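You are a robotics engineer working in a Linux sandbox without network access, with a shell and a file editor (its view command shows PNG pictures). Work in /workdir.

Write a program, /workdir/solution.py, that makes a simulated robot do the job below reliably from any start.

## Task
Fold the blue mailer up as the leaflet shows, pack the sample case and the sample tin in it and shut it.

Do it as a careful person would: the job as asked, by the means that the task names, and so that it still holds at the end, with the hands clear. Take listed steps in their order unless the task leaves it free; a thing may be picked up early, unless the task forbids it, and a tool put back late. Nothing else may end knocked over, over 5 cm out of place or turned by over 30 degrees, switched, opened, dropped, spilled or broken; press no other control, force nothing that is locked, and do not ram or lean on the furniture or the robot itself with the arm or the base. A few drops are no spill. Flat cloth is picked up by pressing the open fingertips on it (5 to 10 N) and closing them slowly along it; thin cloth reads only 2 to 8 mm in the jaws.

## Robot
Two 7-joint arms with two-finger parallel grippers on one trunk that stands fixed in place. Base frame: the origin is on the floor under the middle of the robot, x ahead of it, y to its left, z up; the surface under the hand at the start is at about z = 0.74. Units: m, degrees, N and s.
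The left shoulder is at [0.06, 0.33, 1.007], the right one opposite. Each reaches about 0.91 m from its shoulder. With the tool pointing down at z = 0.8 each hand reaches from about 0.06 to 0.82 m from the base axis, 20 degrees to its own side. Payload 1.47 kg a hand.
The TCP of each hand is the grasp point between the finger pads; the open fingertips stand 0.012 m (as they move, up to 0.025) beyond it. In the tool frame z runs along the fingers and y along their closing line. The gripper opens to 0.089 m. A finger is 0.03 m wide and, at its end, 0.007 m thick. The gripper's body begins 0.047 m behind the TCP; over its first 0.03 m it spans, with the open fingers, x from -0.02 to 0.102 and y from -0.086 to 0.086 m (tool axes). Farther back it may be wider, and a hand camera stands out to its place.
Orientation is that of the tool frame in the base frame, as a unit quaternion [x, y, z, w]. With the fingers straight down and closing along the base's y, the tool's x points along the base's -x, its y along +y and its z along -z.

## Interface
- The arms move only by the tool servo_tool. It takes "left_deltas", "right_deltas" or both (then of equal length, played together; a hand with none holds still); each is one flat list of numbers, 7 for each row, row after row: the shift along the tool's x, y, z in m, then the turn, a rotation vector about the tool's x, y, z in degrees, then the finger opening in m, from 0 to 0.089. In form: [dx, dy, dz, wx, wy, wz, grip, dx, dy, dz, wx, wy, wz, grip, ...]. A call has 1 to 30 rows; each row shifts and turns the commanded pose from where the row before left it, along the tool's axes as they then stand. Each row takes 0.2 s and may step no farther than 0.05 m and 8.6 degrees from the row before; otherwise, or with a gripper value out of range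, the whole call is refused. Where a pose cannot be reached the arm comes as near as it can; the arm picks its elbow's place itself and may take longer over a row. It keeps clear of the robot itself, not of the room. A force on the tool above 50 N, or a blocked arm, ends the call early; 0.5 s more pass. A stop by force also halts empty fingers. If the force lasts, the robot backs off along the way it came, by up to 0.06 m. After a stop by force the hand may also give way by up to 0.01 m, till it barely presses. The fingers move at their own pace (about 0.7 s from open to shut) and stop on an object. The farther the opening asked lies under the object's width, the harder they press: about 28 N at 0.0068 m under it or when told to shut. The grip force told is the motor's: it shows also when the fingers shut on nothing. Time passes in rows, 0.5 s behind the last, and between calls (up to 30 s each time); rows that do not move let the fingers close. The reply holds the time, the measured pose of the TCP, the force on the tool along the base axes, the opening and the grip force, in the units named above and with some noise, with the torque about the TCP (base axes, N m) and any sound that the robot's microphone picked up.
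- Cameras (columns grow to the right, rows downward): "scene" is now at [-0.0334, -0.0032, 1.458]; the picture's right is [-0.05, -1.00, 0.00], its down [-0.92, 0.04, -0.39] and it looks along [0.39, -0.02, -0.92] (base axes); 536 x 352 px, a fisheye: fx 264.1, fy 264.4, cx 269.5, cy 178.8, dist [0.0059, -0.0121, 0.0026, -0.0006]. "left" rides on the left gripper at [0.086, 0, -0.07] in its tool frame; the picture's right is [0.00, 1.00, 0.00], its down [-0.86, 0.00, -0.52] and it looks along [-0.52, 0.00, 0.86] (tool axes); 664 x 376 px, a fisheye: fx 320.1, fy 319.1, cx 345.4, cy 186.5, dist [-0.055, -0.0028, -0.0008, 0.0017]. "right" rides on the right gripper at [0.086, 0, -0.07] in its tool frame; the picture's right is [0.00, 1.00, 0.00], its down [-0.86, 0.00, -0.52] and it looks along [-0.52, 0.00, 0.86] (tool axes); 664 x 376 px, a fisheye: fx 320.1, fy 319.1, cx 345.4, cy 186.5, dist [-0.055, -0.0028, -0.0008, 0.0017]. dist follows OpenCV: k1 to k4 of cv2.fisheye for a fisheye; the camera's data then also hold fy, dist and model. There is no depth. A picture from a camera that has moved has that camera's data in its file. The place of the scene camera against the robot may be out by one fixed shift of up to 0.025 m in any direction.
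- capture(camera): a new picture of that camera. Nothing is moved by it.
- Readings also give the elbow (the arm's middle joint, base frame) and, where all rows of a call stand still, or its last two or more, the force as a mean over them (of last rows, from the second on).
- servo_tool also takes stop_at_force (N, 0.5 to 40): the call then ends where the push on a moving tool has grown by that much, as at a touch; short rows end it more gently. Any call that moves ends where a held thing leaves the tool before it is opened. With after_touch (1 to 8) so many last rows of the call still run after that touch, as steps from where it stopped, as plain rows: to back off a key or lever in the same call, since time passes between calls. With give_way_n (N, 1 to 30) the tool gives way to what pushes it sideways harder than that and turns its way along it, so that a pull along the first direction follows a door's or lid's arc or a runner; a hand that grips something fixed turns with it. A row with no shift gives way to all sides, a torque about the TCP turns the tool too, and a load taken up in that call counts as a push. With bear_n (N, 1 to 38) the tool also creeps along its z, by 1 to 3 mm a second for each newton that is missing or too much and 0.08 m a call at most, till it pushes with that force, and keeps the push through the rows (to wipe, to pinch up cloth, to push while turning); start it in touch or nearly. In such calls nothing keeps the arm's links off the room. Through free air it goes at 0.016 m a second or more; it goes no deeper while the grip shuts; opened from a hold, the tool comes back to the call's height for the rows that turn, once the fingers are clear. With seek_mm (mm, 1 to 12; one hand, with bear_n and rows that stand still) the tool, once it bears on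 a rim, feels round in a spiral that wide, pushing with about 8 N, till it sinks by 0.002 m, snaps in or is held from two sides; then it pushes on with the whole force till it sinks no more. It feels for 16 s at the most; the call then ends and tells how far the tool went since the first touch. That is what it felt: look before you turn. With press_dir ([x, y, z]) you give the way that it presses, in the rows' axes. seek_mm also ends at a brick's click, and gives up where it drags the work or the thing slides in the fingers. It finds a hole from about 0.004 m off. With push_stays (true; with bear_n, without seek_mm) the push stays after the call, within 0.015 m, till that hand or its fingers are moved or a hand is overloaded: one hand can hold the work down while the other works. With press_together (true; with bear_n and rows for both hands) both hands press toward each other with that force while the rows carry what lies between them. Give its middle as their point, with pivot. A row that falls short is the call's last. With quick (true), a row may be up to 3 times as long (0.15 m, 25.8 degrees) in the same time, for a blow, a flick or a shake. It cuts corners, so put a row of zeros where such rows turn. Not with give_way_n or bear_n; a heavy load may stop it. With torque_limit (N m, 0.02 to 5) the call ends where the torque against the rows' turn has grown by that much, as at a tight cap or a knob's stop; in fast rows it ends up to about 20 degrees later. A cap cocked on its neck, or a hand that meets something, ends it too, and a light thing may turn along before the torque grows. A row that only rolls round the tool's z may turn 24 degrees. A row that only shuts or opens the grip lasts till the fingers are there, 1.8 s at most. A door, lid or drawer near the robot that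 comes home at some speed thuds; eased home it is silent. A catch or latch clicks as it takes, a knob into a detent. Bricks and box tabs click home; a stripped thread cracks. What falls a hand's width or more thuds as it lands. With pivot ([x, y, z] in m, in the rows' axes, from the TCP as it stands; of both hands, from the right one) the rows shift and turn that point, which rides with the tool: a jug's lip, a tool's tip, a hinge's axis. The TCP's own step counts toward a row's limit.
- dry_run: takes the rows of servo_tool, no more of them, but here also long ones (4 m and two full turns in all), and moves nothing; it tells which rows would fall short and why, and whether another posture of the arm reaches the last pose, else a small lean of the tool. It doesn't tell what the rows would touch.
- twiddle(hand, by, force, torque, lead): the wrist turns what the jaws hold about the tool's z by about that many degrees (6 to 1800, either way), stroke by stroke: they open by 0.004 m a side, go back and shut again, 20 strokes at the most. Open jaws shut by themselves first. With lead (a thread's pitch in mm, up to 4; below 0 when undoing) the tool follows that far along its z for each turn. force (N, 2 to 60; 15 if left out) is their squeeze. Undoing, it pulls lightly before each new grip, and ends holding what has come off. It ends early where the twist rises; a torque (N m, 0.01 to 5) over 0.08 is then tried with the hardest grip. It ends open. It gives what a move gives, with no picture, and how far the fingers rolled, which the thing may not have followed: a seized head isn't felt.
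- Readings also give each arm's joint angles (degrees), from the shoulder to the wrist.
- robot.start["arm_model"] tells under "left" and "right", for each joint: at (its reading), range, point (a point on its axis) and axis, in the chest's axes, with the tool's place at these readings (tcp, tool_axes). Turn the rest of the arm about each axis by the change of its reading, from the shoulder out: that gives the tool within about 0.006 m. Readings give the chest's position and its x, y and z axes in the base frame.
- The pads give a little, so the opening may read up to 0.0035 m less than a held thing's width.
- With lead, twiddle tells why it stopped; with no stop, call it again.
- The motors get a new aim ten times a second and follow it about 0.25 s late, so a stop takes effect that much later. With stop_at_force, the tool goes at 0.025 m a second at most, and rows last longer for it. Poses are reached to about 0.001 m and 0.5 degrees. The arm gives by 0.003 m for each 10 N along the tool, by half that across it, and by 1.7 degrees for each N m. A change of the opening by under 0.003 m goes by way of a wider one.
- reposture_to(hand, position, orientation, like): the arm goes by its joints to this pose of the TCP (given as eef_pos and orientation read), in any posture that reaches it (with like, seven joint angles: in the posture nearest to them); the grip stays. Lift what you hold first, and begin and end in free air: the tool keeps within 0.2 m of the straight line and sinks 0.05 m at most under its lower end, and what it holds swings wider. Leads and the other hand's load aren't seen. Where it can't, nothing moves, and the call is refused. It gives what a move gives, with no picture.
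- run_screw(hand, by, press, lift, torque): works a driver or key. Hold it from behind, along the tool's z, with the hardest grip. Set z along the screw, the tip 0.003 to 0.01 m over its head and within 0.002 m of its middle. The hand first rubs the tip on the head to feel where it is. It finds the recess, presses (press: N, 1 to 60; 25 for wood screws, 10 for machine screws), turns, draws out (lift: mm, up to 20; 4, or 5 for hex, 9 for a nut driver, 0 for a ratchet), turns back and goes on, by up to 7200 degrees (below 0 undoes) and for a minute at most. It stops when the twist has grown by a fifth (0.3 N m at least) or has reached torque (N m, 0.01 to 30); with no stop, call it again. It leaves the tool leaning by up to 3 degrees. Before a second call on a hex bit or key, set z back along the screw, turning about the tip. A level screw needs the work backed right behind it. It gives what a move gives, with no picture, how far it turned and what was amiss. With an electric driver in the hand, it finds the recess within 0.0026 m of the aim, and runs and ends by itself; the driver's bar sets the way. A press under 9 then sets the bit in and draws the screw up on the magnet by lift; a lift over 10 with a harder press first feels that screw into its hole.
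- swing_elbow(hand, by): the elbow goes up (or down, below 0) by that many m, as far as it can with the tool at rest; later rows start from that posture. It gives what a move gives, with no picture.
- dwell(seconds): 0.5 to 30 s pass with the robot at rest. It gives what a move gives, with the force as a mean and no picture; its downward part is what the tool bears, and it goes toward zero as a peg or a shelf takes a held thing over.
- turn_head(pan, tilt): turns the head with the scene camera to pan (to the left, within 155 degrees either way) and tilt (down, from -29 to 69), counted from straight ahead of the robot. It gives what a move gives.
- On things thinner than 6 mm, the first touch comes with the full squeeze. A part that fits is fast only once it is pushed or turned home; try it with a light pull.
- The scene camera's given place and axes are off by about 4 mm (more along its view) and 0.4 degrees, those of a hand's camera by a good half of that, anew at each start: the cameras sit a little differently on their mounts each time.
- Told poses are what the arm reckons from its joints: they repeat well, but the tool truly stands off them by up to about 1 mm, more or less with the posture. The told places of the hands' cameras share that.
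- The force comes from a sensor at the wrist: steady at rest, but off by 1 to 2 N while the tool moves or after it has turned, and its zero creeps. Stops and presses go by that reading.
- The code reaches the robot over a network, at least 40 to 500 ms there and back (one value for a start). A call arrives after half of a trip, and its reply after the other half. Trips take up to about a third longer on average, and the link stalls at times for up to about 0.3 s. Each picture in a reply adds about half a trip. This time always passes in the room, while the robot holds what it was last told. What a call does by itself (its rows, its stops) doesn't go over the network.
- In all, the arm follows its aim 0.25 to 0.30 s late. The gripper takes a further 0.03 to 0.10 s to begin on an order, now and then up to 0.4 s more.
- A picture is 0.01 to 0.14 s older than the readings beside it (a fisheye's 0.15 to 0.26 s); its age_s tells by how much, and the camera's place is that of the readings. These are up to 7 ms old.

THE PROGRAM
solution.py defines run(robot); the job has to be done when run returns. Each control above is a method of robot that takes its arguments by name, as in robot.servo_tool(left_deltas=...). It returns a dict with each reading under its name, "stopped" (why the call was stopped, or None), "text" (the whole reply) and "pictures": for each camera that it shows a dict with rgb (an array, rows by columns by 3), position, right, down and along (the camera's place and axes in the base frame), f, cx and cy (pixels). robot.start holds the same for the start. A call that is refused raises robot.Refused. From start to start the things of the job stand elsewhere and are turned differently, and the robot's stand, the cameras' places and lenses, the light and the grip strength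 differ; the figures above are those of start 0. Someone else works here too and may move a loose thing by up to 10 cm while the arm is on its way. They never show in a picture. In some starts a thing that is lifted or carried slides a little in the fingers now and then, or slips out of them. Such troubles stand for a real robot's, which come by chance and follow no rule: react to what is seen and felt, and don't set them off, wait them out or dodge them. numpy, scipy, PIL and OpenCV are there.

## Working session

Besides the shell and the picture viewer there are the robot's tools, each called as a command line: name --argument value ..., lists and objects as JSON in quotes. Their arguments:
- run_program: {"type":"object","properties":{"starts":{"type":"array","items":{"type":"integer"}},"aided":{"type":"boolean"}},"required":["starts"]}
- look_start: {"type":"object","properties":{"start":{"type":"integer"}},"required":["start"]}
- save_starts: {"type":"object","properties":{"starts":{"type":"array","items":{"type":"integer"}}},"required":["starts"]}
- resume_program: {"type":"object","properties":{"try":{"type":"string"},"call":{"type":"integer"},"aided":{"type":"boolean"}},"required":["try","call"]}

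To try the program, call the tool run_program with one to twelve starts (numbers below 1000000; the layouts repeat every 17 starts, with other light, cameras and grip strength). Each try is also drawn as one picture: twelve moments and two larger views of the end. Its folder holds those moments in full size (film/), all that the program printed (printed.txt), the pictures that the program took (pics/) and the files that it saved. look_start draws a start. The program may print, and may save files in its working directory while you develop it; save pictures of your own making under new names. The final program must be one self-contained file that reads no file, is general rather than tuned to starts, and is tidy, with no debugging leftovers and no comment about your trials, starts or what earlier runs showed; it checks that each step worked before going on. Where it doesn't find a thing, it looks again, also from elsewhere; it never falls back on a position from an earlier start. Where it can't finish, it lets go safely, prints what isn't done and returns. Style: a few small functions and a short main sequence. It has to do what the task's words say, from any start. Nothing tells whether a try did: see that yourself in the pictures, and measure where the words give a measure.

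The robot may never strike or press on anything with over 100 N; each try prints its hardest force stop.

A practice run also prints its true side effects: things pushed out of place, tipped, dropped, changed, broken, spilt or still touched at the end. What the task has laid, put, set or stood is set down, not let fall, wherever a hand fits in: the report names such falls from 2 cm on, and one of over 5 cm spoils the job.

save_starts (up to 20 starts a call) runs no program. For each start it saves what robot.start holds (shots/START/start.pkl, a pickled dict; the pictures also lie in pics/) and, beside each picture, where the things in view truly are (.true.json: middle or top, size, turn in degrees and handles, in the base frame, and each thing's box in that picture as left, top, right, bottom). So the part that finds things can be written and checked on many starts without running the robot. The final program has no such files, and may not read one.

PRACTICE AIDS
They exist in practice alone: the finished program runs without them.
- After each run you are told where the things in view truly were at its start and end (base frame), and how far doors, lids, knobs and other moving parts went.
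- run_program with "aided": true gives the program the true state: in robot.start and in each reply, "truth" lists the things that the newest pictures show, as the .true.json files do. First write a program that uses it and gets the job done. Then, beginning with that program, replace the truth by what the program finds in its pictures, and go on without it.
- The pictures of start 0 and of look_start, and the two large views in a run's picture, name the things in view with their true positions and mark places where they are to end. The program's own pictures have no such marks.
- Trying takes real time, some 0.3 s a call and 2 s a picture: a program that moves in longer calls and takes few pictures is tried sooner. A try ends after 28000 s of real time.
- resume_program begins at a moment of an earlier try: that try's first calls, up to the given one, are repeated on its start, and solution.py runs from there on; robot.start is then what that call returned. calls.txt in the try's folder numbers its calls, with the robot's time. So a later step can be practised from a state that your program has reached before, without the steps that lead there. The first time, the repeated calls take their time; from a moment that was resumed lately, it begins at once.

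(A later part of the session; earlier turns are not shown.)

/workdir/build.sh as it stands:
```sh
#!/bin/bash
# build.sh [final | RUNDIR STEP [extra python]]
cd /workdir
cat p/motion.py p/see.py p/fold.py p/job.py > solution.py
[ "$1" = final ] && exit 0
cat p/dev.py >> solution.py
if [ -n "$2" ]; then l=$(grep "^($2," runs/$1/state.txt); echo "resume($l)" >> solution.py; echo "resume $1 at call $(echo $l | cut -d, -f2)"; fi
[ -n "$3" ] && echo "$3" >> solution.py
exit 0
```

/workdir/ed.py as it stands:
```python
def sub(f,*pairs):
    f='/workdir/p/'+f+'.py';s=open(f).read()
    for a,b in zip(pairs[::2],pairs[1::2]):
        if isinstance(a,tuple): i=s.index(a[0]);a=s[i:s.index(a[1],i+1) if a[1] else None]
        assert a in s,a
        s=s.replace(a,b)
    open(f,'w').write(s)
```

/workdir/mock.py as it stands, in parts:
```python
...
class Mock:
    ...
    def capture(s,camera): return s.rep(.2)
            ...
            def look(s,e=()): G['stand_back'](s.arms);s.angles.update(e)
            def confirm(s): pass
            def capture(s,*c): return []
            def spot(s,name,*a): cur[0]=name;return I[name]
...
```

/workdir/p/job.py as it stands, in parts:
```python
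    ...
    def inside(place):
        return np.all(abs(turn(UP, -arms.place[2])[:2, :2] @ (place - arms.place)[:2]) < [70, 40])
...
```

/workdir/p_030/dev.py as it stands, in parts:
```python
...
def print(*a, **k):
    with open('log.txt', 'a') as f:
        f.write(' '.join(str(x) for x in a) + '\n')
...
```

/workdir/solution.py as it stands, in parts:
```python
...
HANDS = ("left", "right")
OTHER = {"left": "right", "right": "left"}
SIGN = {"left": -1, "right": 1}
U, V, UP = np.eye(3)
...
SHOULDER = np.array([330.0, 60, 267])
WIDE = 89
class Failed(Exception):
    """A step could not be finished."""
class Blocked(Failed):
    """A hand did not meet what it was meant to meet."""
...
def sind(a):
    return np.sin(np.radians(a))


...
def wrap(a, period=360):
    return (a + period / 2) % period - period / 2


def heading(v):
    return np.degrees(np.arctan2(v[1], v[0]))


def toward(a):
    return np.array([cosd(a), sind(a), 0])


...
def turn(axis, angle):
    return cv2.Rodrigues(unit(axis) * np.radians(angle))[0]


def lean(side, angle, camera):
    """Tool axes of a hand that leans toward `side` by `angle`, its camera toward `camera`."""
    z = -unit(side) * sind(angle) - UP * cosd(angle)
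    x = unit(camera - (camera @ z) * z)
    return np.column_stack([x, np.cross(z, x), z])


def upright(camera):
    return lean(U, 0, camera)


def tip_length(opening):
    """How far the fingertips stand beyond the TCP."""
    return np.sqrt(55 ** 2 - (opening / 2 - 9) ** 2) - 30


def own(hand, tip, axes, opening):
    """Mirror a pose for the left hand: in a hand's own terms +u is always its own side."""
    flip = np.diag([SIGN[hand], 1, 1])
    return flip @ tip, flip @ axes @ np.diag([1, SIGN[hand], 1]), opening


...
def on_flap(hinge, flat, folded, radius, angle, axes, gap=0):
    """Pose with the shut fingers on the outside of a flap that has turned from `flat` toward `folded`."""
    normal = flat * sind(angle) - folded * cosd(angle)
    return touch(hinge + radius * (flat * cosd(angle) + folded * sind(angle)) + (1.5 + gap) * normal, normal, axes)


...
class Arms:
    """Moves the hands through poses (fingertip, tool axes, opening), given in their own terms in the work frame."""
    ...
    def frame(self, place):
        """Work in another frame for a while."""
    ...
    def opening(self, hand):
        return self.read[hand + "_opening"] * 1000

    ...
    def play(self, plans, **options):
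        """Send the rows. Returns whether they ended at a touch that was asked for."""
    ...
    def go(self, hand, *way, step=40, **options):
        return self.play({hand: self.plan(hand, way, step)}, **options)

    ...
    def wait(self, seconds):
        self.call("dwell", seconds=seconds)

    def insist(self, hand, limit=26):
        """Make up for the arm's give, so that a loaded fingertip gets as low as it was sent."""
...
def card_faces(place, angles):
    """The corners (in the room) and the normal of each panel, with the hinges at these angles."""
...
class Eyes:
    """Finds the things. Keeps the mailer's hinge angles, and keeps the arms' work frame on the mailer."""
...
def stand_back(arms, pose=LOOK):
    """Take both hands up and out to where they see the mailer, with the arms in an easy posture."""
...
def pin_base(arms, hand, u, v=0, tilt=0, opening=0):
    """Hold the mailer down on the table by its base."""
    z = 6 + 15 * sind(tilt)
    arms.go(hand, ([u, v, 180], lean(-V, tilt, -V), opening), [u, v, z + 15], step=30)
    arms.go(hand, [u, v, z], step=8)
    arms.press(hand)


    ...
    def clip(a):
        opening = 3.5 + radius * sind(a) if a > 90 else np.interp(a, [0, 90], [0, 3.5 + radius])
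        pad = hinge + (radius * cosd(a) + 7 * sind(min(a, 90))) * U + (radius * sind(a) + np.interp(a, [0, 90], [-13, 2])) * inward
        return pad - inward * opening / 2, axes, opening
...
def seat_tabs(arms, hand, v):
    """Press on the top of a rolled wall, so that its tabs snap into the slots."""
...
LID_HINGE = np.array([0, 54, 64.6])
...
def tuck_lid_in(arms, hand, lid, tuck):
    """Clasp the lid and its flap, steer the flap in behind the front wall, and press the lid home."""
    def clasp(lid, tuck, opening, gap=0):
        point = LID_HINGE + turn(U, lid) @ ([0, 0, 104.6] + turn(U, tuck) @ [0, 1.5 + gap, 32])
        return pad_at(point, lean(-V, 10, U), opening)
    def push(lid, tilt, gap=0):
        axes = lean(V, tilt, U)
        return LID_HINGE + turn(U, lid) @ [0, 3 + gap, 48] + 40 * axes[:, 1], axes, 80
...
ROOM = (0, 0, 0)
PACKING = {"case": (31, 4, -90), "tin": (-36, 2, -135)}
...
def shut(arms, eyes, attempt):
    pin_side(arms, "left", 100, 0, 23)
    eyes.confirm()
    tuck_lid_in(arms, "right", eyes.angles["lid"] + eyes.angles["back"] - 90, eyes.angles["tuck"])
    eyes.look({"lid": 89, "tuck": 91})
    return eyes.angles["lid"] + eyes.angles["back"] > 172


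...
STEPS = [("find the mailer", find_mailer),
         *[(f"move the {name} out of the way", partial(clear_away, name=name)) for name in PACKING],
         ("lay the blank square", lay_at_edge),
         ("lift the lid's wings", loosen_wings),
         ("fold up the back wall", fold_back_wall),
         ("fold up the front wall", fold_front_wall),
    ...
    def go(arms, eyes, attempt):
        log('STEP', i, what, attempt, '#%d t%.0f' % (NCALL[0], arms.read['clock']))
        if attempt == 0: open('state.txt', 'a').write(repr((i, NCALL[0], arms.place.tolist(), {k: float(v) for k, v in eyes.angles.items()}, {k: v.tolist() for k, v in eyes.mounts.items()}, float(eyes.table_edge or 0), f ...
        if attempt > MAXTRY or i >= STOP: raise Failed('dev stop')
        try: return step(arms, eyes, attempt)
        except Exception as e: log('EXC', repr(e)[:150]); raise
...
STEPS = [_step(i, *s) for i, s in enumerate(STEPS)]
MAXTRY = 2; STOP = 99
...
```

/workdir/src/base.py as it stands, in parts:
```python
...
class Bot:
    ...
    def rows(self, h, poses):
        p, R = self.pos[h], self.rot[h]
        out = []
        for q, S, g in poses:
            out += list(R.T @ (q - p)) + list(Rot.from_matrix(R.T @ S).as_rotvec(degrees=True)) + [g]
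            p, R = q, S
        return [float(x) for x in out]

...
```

```bash
cd /workdir && cp -r p p_035 && cat > /tmp/e.py <<'EOF'
from ed import sub
sub('motion',
'''    def play(self, plans, **options):
        """Send the rows. Returns whether they ended at a touch that was asked for."""''',
'''    def play(self, plans, carrying=False, **options):
        """Send the rows. Returns whether they ended at a touch that was asked for.

        A call also ends when card springs off a finger. Unless the hand is carrying something, the rows then go on.
        """''',
'''            if "held thing" not in stopped:''', '''            if carrying or "held thing" not in stopped:''',
'''    def force(self, hand):''', '''    def holds_item(self, hand):
        return self.opening(hand) > max(40, self.aim[hand][2] + 5)

    def force(self, hand):''')
sub('fold',
('def roll_side', 'def seat_tabs'), '''def roll_side(arms, hand):
    """Roll a side wall over the ears and pinch it flat. Returns whether its two layers came together."""
    def outer(u, z, tilt, opening):
        axes = turn(U, 20 * (1 - tilt / 70)) @ lean(U, tilt, V)
        return np.array([u, 0, z]) - axes[:, 1] * opening / 2, axes, opening
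    arms.go(hand, outer(270, 100, 50, 55), outer(265, 28, 50, 55))
    arms.go(hand, outer(190, 28, 50, 55), step=12)
    way = (125, 40, 50, 55), (100, 58, 50, 30), (98, 60, 35, 27), (96.5, 61, 20, 25), (96, 58, 0, 25), (96, 19, 0, 26)
    arms.go(hand, *[outer(*w) for w in way], step=6)
    for middle in (91, 93, 95):
        arms.go(hand, *[outer(middle + min(5, g / 2), 22 - g / 8, 0, g) for g in (22, 22, 16, 12, 8, 4, 0)])
        arms.wait(3)
        if arms.opening(hand) < 12:
            break
    flat = arms.opening(hand) < 12
    arms.go(hand, outer(105, 22, 0, 30), outer(105, 90, 0, 30), step=20)
    return flat


''',
'''def crease_tuck(arms, hand):''', '''def stand_lid_up(arms, hand, lid):
    def behind(a):
        return on_flap(LID_HINGE + 62 * U, UP, -V, 108, a, lean(U, 68, -U))
    tip, axes, _ = behind(lid - 14)
    arms.go(hand, (tip + [130, 0, 50], axes, 0), tip)
    arms.go(hand, *[behind(a) for a in np.linspace(lid - 7, 3, 7)], behind(-6), [190, 110, 200])


def crease_tuck(arms, hand):''',
'def fold_flap_in(arms, hand, hinge, radius, start, over):', 'def fold_flap_in(arms, hand, hinge, radius, start, over, slack=0):',
'''[0, 3.5 + radius])
''', '''[0, 3.5 + radius])
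        opening += np.interp(a, [20, 60, 115, 140], [0, slack, slack, 0])
''',
('def item_grip', None), '''def in_the_way(points, tip, axes, opening):
    """How many of these points the gripper would meet on its way down to a pose."""
    x, y, z = ((points - tip) @ axes).T
    parts = ((0, -18, 18, opening / 2 + 14), (40, -18, 18, opening / 2 + 30),
             (46 + tip_length(opening), -25, 25, 90), (72, -62, 115, 57))
    return sum(np.sum((-z > begins) & (back < x) & (x < front) & (abs(y) < side)) for begins, back, front, side in parts)


def item_grip(hand, name, place, card):
    """A pose for grasping an item that keeps clear of the card, and the item's width between the jaws.

    Far out the hand leans. There, and close to the mailer, it may have to take the case by its ends.
    """
    middle = np.array([SIGN[hand] * place[0], place[1], 4])
    away, along = heading(middle - SHOULDER), 90 + SIGN[hand] * (place[2] - 90)
    tilt = np.clip((np.linalg.norm((middle - SHOULDER)[:2]) - 660) / 3, 0, 45)
    options = []
    for twist in range(0, 360, 90 if name == "case" else 30):
        camera, width = (along + twist, 70 if twist % 180 else 45) if name == "case" else (away + twist, 52)
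        pose = middle + 13 * sind(tilt) * UP, lean(-toward(camera), tilt, toward(camera)), min(width + 28, WIDE)
        roll = abs(wrap(camera - away))
        if roll < 150:
            options.append((300 * in_the_way(card, *own(hand, *pose)) + roll + 150 * (width > 60 and not tilt), pose, width))
    return min(options, key=lambda option: option[0])[1:]


def pick_up(arms, eyes, name, place):
    """Grasp an item, looking again from just above it. Returns the hand that holds it."""
    hand, card = HANDS[int(place[0] > 0)], card_points(arms.place, eyes.angles.values())
    with arms.frame(ROOM):
        for over in (130, 45, 45):
            (tip, axes, opening), width = item_grip(hand, name, place, card)
            arms.go(hand, (tip + over * UP, axes, opening), tip + 32 * UP)
            seen = eyes.spot(name, eyes.capture(hand), place, 1, 320)
            if seen is None:
                raise Blocked(f"the sample {name} has moved")
            moved, place = np.linalg.norm((seen - place)[:2]), seen
            if moved < 6:
                break
        tip[:2] = SIGN[hand] * place[0], place[1]
        arms.go(hand, tip + 20 * UP, tip, step=5, stop_at_force=10)
        if arms.tip(hand)[2] > tip[2] + 6:
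            raise Blocked(f"a finger came down on the sample {name}")
        set_jaws(arms, hand, width - 10)
        if abs(arms.opening(hand) - width + 1) > 4:
            set_jaws(arms, hand, opening)
            raise Blocked(f"the sample {name} is not square in the jaws")
    return hand


def set_jaws(arms, hand, opening):
    arms.go(hand, *[(*arms.pose(hand)[:2], opening)] * 6)


def set_down(arms, hand):
    """Lower the held item till it stands, and let go."""
    if not arms.holds_item(hand):
        raise Blocked("the sample slipped out of the fingers")
    u, v, z = arms.pose(hand)[0]
    if not arms.go(hand, [u, v, min(20, z)], step=5, stop_at_force=6):
        arms.go(hand, [u, v, -2], step=2, stop_at_force=4)
    if arms.tip(hand)[2] > 45:
        raise Blocked("the sample came down on something")
    set_jaws(arms, hand, arms.pose(hand)[2] + 17)
    arms.go(hand, arms.pose(hand)[0] + 90 * UP, step=15)


def put_aside(arms, eyes, hand):
    """Set the held item down near the table's end, carrying it low once it is clear of the mailer."""
    with arms.frame(ROOM):
        tip = arms.pose(hand)[0]
        tip[2] = tip[2] + 16 if tip[2] < 30 else 90
        arms.go(hand, tip, [eyes.far_side[hand], np.clip(tip[1], eyes.table_edge + 120, 620), tip[2]], step=12, carrying=True)
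        set_down(arms, hand)
''',
'''LOOK = (np.array''', '''ROOM = (0, 0, 0)
LOOK = (np.array''',
'SECOND_ROOM = (0, 0, 0)\nLOOK', 'SECOND_LOOK',
"end, carrying it low once it is clear of the mailer.", "end.")
sub('see',
'''

# ---------------------------------------------------------------- pictures''', '''

def card_points(place, angles):
    """Points along all the panels' edges."""
    return np.vstack([np.linspace(corners, np.roll(corners, 1, axis=0), 12).reshape(-1, 3)
                      for corners, _ in card_faces(place, angles)])


# ---------------------------------------------------------------- pictures''')
sub('job',
'ROOM = (0, 0, 0)\n', '',
'(31, 4, -90)', '(31, 0, -90)',
('def put_aside', 'def clear_away'), '',
'''    with arms.frame(ROOM):
        put_aside(arms, eyes, *pick_up(arms, eyes, name, place))
''', '''    put_aside(arms, eyes, pick_up(arms, eyes, name, place))
''',
('    roll_side(arms, hand)\n', 'def fold_tuck'), '''    if roll_side(arms, hand):
        for v in (10, -20, 30):
            seat_tabs(arms, hand, v)
            if arms.clicks >= clicks + 2:
                break
    bend = 90 if arms.clicks > clicks else 55
    eyes.look({f"{hand} {part}": 90 if "ear" in part else bend for part in ("outer", "top", "inner", "front ear", "back ear")})
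    return arms.clicks > clicks and eyes.angles[hand + " outer"] > 80


def fold_wing(arms, eyes, attempt, hand):
    pin_base(arms, OTHER[hand], 20, -18, 8)
    eyes.confirm()
    stand_lid_up(arms, hand, eyes.angles["lid"])
    fold_flap_in(arms, hand, np.array([82.2, 54, 102]), 35, 50, 169 + 3 * attempt, 10)
    eyes.look({hand + " wing": 95, "lid": -5})
    return eyes.angles[hand + " wing"] > 88


''',
('    with arms.frame(ROOM):\n        hand, width', '    eyes.look()\n    return inside'), '''    hand = pick_up(arms, eyes, name, place)
    (tip, axes, opening), (u, v, camera) = arms.pose(hand), PACKING[name]
    if opening < 50 and abs(axes[2, 0]) < sind(3) and tip[0] > 220:
        arms.go(hand, tip + 16 * UP, ([230, -15, 20], upright(toward(camera)), opening), step=15, carrying=True)
        eyes.confirm()
        u *= SIGN[hand]
        arms.go(hand, [200, -15, 30], [165, -15, 86], [u + 8, -15, 86], [u, v, 80], [u, v, 48], step=22, carrying=True)
        set_down(arms, hand)
    else:
        put_aside(arms, eyes, hand)
''',
('def see_through', None), '''def see_through(step, arms, eyes):
    why = "it did not come out right"
    for attempt in (0, 1, 2, 2, 2):
        try:
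            if step(arms, eyes, attempt):
                return
        except Blocked as trouble:
            why = trouble
            empty_hands(arms, eyes)
            eyes.look()
    raise Failed(why)


def empty_hands(arms, eyes):
    for hand in filter(arms.holds_item, HANDS):
        with suppress(Blocked):
            put_aside(arms, eyes, hand)


def run(robot):
    arms = Arms(robot)
    eyes = Eyes(arms)
    for index, (what, step) in enumerate(STEPS):
        try:
            see_through(step, arms, eyes)
        except (Failed, robot.Refused) as why:
            with suppress(Failed, robot.Refused):
                empty_hands(arms, eyes)
                stand_back(arms)
            print(f"Could not {what}: {why}. Not done: {'; '.join(what for what, _ in STEPS[index:])}.")
            return
    print("The mailer is folded, packed and shut.")
''',
'''    tuck_lid_in(arms, "right", eyes.angles["lid"] + eyes.angles["back"] - 90, eyes.angles["tuck"])
''', '''    tuck_lid_in(arms, "right", eyes.angles["lid"] + eyes.angles["back"] - 90, eyes.angles["tuck"])
''',
'eyes.angles["back"] > 172', 'eyes.angles["back"] > 175')
sub('fold',
('    arms.go(hand, clasp(lid, tuck, 55, 60)', '    arms.wait(15)'), '''    if lid < 70:
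        arms.go(hand, clasp(lid, tuck, 55, 60), clasp(lid, tuck, 55, 8))
        way = (44, 80, 50), (50, 101, 49), (54, 115, 47), (62, 116, 54), (69, 114, 63)
        arms.go(hand, *[clasp(*w) for w in way], push(70, -7), push(73, 5), step=3)
    else:
        arms.go(hand, push(lid, 12, 60), push(lid, 12, 8))
    arms.go(hand, push(83, 12), push(95, 12), step=3)
    arms.insist(hand, 16)
''')
sub('dev', "if attempt > MAXTRY or i >= STOP", "TRIES[i] = TRIES.get(i, -1) + 1\n        if TRIES[i] > MAXTRY or i >= STOP", "MAXTRY = 2; STOP = 99", "MAXTRY = 3; STOP = 99; TRIES = {}")
EOF
python3 /tmp/e.py 2>&1 || (cp /tmp/e.py e_.py && python3 e_.py); ./build.sh && python3 -c "import solution" && grep -n "ROOM = \|^SECOND\|^LOOK" solution.py; cat mock.py | head -70
```

```text
552:ROOM = (0, 0, 0)
553:LOOK = (np.array([260.0, -20, 220]), turn(V, 10) @ lean(-V, 28, V), 0)
554:SECOND_LOOK = (np.array([140.0, -40, 250]), lean(-V, 10, U), 0)
"""kinematic stand-in: checks that a script runs, row limits and reach"""
import sys,pickle,json,glob,os,runpy,numpy as np,kin
from scipy.spatial.transform import Rotation as Rot
from scipy.spatial import cKDTree
def boxpts(x,y,z,st=8):
    g=[np.linspace(a,b,max(2,int(abs(b-a)/st)+2)) for a,b in(x,y,z)]
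    P=np.stack(np.meshgrid(*g),-1).reshape(-1,3)
    return P[np.any([(P[:,i]==g[i][0])|(P[:,i]==g[i][-1]) for i in range(3)],0)]
def hand_pts(g):
    """tool frame mm; returns (tip points, other points)"""
    g*=1000;t=np.sqrt(55**2-(g/2-9)**2)-30;A=[];B=[]
    for s in(-1,1):
        A+=[boxpts((-15,15),(s*g/2,s*(g/2+6.5)),(t-10,t))]
        B+=[boxpts((-15,15),(s*g/2,s*(g/2+13)),(t-38,t-10)),boxpts((-13,13),(s*(g/2+5),s*(g/2+25)),(t-60,t-50)),boxpts((-7,7),(s*(g/2+10),s*(51+g*.39)),(t-72-g*.1,t-58-g*.2))]
    B+=[boxpts((-28,28),(-52,52),(-90,-44)),boxpts((-35,35),(-47,47),(-150,-90)),boxpts((-57,-30),(-17,17),(-118,-80)),boxpts((78,107),(-15,15),(-98,-66)),boxpts((35,80),(-6,6),(-115,-95))]
    return np.vstack(A),np.vstack(B)
def arm_pts(h,q,g):
    P,T,pts,ax=kin.fk(h,q,True);A,B=hand_pts(g)
    W=[P+A@T.T/1000,P+B@T.T/1000];r=[np.zeros(len(A)+len(B))]
    top=pts[6]-T[:,2]*.097
    for a,b,rad in((pts[6],top,.04),(top,pts[5],.042),(pts[5]-ax[5]*.04,pts[5]+ax[5]*.04,.042),(pts[5],pts[3],.05)):
        W.append(np.linspace(a,b,12));r.append(np.full(12,rad))
    return np.vstack(W),np.concatenate(r),len(A)
def clearance(q,g):
    (a,ra,na),(b,rb,nb)=[arm_pts(h,q[h],g[h]) for h in('left','right')]
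    d=cKDTree(a[ra==0]).query(b)[0]-rb;e=np.linalg.norm(a[ra>0][:,None]-b,axis=2)-ra[ra>0][:,None]-rb
    return min(d.min(),e.min())*1000,min((a[na:,2]-ra[na:]).min(),(b[nb:,2]-rb[nb:]).min())*1000-740
class Mock:
    class Refused(Exception): pass
    def __init__(s,n):
        s.start=pickle.load(open(f'/workdir/shots/{n}/start.pkl','rb'))
        T={}
        for f in glob.glob(f'/workdir/shots/{n}/pics/*.true.json'):
            for t in json.load(open(f))['things']:
                if 'now' in t: t['now']=30
                T[t['name']]=t
        s.start['truth']=list(T.values()); s.st=dict(s.start); s.n=0
        s.q={h:np.array(s.st[h+'_joint angles'],float) for h in('left','right')}
    def put(s,h,p,R,q0=None):
        q=s.q[h] if q0 is None else np.array(q0); lo,hi=np.array(kin.AM[h]['range']).T
        for _ in range(8):
            P,T,pts,ax=kin.fk(h,q,True)
            e=np.r_[p-P,0.3*Rot.from_matrix(R@T.T).as_rotvec()]
            if np.linalg.norm(e)<3e-4: break
            J=np.vstack([np.cross(ax,P-pts).T,0.3*ax.T])
            W=np.ones(7)
            for _ in range(2):
                dq=W*(J.T@np.linalg.solve((J*W)@J.T+1e-4*np.eye(6),e))
                W=np.clip(np.where(dq>0,hi-q,q-lo)/3,1e-3,1)**2
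            q=np.clip(q+np.degrees(dq)*min(1,.2/np.abs(dq).max()),lo,hi)
        s.q[h]=q; s.margin=min(s.margin,np.minimum(hi-q,q-lo).min()); s.err=max(s.err,np.linalg.norm(e))
        s.st[h+'_eef_pos']=p.tolist();s.st[h+'_orientation']=Rot.from_matrix(R).as_quat().tolist();s.st[h+'_joint angles']=q.round(1).tolist()
    def rep(s,dt):
        s.n+=1;s.st['clock']+=dt;s.st['text']='taken';return dict(s.st)
    def servo_tool(s,left_deltas=None,right_deltas=None,**kw):
        json.dumps(kw)
        D={h:np.reshape(d,(-1,7)) for h,d in(('left',left_deltas),('right',right_deltas)) if d is not None}
        n=len(list(D.values())[0]);assert n<=30;s.margin=99;s.err=0;cl=[]
        E0=[np.array(s.st[h+'_eef_pos']) for h in D]
        for i in range(n):
            for h in D:
                r=D[h][i];p=np.array(s.st[h+'_eef_pos']);R=Rot.from_quat(s.st[h+'_orientation']).as_matrix()
                assert np.linalg.norm(r[:3])<=.05 and (np.linalg.norm(r[3:6])<=8.6 or np.linalg.norm(r[:5])<1e-6) and 0<=r[6]<=.089,r
                s.put(h,p+R@r[:3],R@Rot.from_rotvec(r[3:6],degrees=True).as_matrix());s.st[h+'_opening']=r[6]
            if i%2==0 or i==n-1: cl.append(clearance(s.q,{h:s.st[h+'_opening'] for h in s.q}))
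        cl=np.min(cl,0)
        if s.err>2e-3 or cl[0]<14 or cl[1]<-1 or s.margin<12:
            import traceback
            w=[f'{f.name}:{f.lineno}' for f in traceback.extract_stack() if 'solution' in f.filename and f.name not in('run','see_through','go','go_each','go_both','play','call')]
            print('MOCK call',s.n+1,' '.join(w),'short',round(s.err*1000),'hands %.0f table %.0f'%tuple(cl),*[(h,s.q[h].round().astype(int).tolist()) for h in D if s.err>2e-3 or s.margin<12])
```

```bash
cd /workdir && time python3 mock.py 5 9 2>&1 | cut -c1-170 | tail -30; nproc
```

```text
MOCK call 1 find_mailer:892 short 0 hands 495 table 310 ('left', [-41, -19, 24, 120, 8, 77, 160]) ('right', [-19, -17, 5, 121, 1, 77, 165])
Traceback (most recent call last):
  File "/workdir/mock.py", line 97, in <module>
    G['Eyes']=E;G['Arms'].press=press;G['set_down']=set_down;G['run'](m);print('mock ok',n,m.n,'calls',round(m.st['clock']),'s')
                                                             ~~~~~~~~^^^
  File "solution", line 1086, in run
  File "solution", line 1066, in see_through
  File "solution", line 907, in clear_away
  File "solution", line 880, in put_aside
TypeError: set_down() missing 1 required positional argument: 'w'
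2
real	0m1.186s
user	0m1.240s
sys	0m0.138s
```

```bash
cd /workdir && sed -n '78,100p' mock.py | cut -c1-260
```

```text
    def dwell(s,seconds): return s.rep(seconds)
if __name__=='__main__':
    L=pickle.load(open('/workdir/v/layouts.pkl','rb'))
    src=''.join(open(f'/workdir/p/{f}.py').read() for f in('motion','see','fold','job'))
    for n in sys.argv[1:]:
        m=Mock(n);G={};exec(compile(src,'solution','exec'),G);place,(edge,back)=L[int(n)]
        T={t['name']:t for t in m.start['truth']};I={k:np.array([-T['sample '+k]['centre'][1]*1000,T['sample '+k]['centre'][0]*1000,T['sample '+k]['yaw']+90]) for k in('case','tin')};cur=[0]
        class E(G['Eyes']):
            def survey(s):
                s.arms.work_at(place);s.table_edge,s.leaflet,s.far_side=edge,max(back,edge+440),dict(left=430,right=480);G['stand_back'](s.arms,G['SECOND_LOOK'])
            def look(s,e=()): G['stand_back'](s.arms);s.angles.update(e)
            def confirm(s): pass
            def capture(s,*c): return []
            def spot(s,name,*a): cur[0]=name;return I[name]
        def press(s,*a,**k): s.clicks+=2
        sd=G['set_down'];op=G['Arms'].opening
        def set_down(a,h,w):
            p=a.measured(h)[0]*1000;I[cur[0]]=np.array([-p[1],p[0],I[cur[0]][2]]);return sd(a,h,w)
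        G['Arms'].opening=lambda s,h:op(s,h)+(9 if sys._getframe(1).f_code.co_name in('pick_up','set_down') else 0)
        G['Eyes']=E;G['Arms'].press=press;G['set_down']=set_down;G['run'](m);print('mock ok',n,m.n,'calls',round(m.st['clock']),'s')
```

```bash
cd /workdir && sed -i 's/def set_down(a,h,w)/def set_down(a,h)/; s/return sd(a,h,w)/return sd(a,h)/; s/in(.pick_up.,.set_down.)/in("pick_up","holds_item")/' mock.py && python3 mock.py 5 9 2>&1 | cut -c1-150 | tail -30
```

```text
MOCK call 1 find_mailer:892 short 0 hands 495 table 310 ('left', [-41, -19, 24, 120, 8, 77, 160]) ('right', [-19, -17, 5, 121, 1, 77, 165])
MOCK call 56 fold_front_wall:943 crease_front_wall:633 short 0 hands 57 table -25 ('right', [23, 20, 11, 139, -65, 14, 166])
MOCK call 57 fold_front_wall:943 crease_front_wall:634 short 0 hands 51 table -24 ('right', [13, 13, 21, 137, -41, 21, 141])
MOCK call 58 fold_front_wall:943 crease_front_wall:635 short 0 hands 16 table 16 ('right', [19, 23, 9, 126, -67, 17, 161])
MOCK call 60 fold_front_wall:943 crease_front_wall:638 short 0 hands 16 table 16 ('right', [14, 3, 10, 127, -8, 40, 100])
MOCK call 66 fold_ear:960 fold_flap_in:650 short 0 hands 137 table 10 ('right', [20, 32, -22, 133, 88, 79, -162])
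MOCK call 89 fold_ear:960 fold_flap_in:650 short 0 hands 137 table 10 ('left', [15, 31, -17, 133, 86, 77, -162])
MOCK call 207 pack:1017 short 0 hands 392 table 22 ('right', [2, 20, 9, 124, -6, 36, -164])
The mailer is folded, packed and shut.
mock ok 5 245 calls 791 s
MOCK call 2 find_mailer:892 short 0 hands 494 table 279 ('left', [-29, -18, 14, 121, 4, 77, 163]) ('right', [19, -20, -28, 120, -9, 77, 175])
MOCK call 73 fold_front_wall:943 crease_front_wall:633 short 0 hands 57 table -25
MOCK call 74 fold_front_wall:943 crease_front_wall:634 short 0 hands 51 table -24
MOCK call 90 fold_ear:960 fold_flap_in:650 short 0 hands 137 table 10 ('right', [46, 35, -47, 144, 95, 92, -168])
MOCK call 91 fold_ear:960 fold_flap_in:652 short 0 hands 124 table 10 ('right', [42, 40, -46, 135, 95, 94, -163])
MOCK call 231 pack:1017 short 0 hands 389 table 22 ('right', [13, 11, 0, 137, 0, 31, -166])
MOCK call 232 pack:1020 short 0 hands 202 table 35 ('right', [27, 23, 8, 115, -4, 43, -142])
The mailer is folded, packed and shut.
mock ok 9 269 calls 885 s
```

```bash
cd /workdir && cat > e_.py <<'EOF'
from ed import sub
sub('job',
('    (tip, axes, opening), (u, v, camera)', '    else:\n        put_aside'), '''    tip, axes, opening = arms.pose(hand)
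    if opening < 50 and abs(axes[2, 0]) < sind(3) and tip[0] > 220:
        put_in_box(arms, eyes, hand, *PACKING[name])
''')
s=open('/workdir/p/fold.py').read()
s+='''

def put_in_box(arms, eyes, hand, u, v, camera):
    """Carry the held item low to the mailer, over the side wall in front of the wing, and set it down inside."""
    (tip, _, opening), u = arms.pose(hand), SIGN[hand] * u
    arms.go(hand, tip + 16 * UP, ([230, -15, 20], upright(toward(camera - 20)), opening), step=15, carrying=True)
    eyes.confirm()
    over_box = ([u + 8, -15, 86], upright(toward(camera)), opening)
    arms.go(hand, [200, -15, 30], [165, -15, 86], over_box, [u, v, 80], [u, v, 48], step=22, carrying=True)
    set_down(arms, hand)
'''
open('/workdir/p/fold.py','w').write(s)
EOF
python3 e_.py && python3 mock.py 9 2>&1 | cut -c1-150 | tail -4 && ./build.sh
```

```text
MOCK call 90 fold_ear:970 fold_flap_in:650 short 0 hands 137 table 10 ('right', [46, 35, -47, 144, 95, 92, -168])
MOCK call 91 fold_ear:970 fold_flap_in:652 short 0 hands 124 table 10 ('right', [42, 40, -46, 135, 95, 94, -163])
The mailer is folded, packed and shut.
mock ok 9 269 calls 884 s
```

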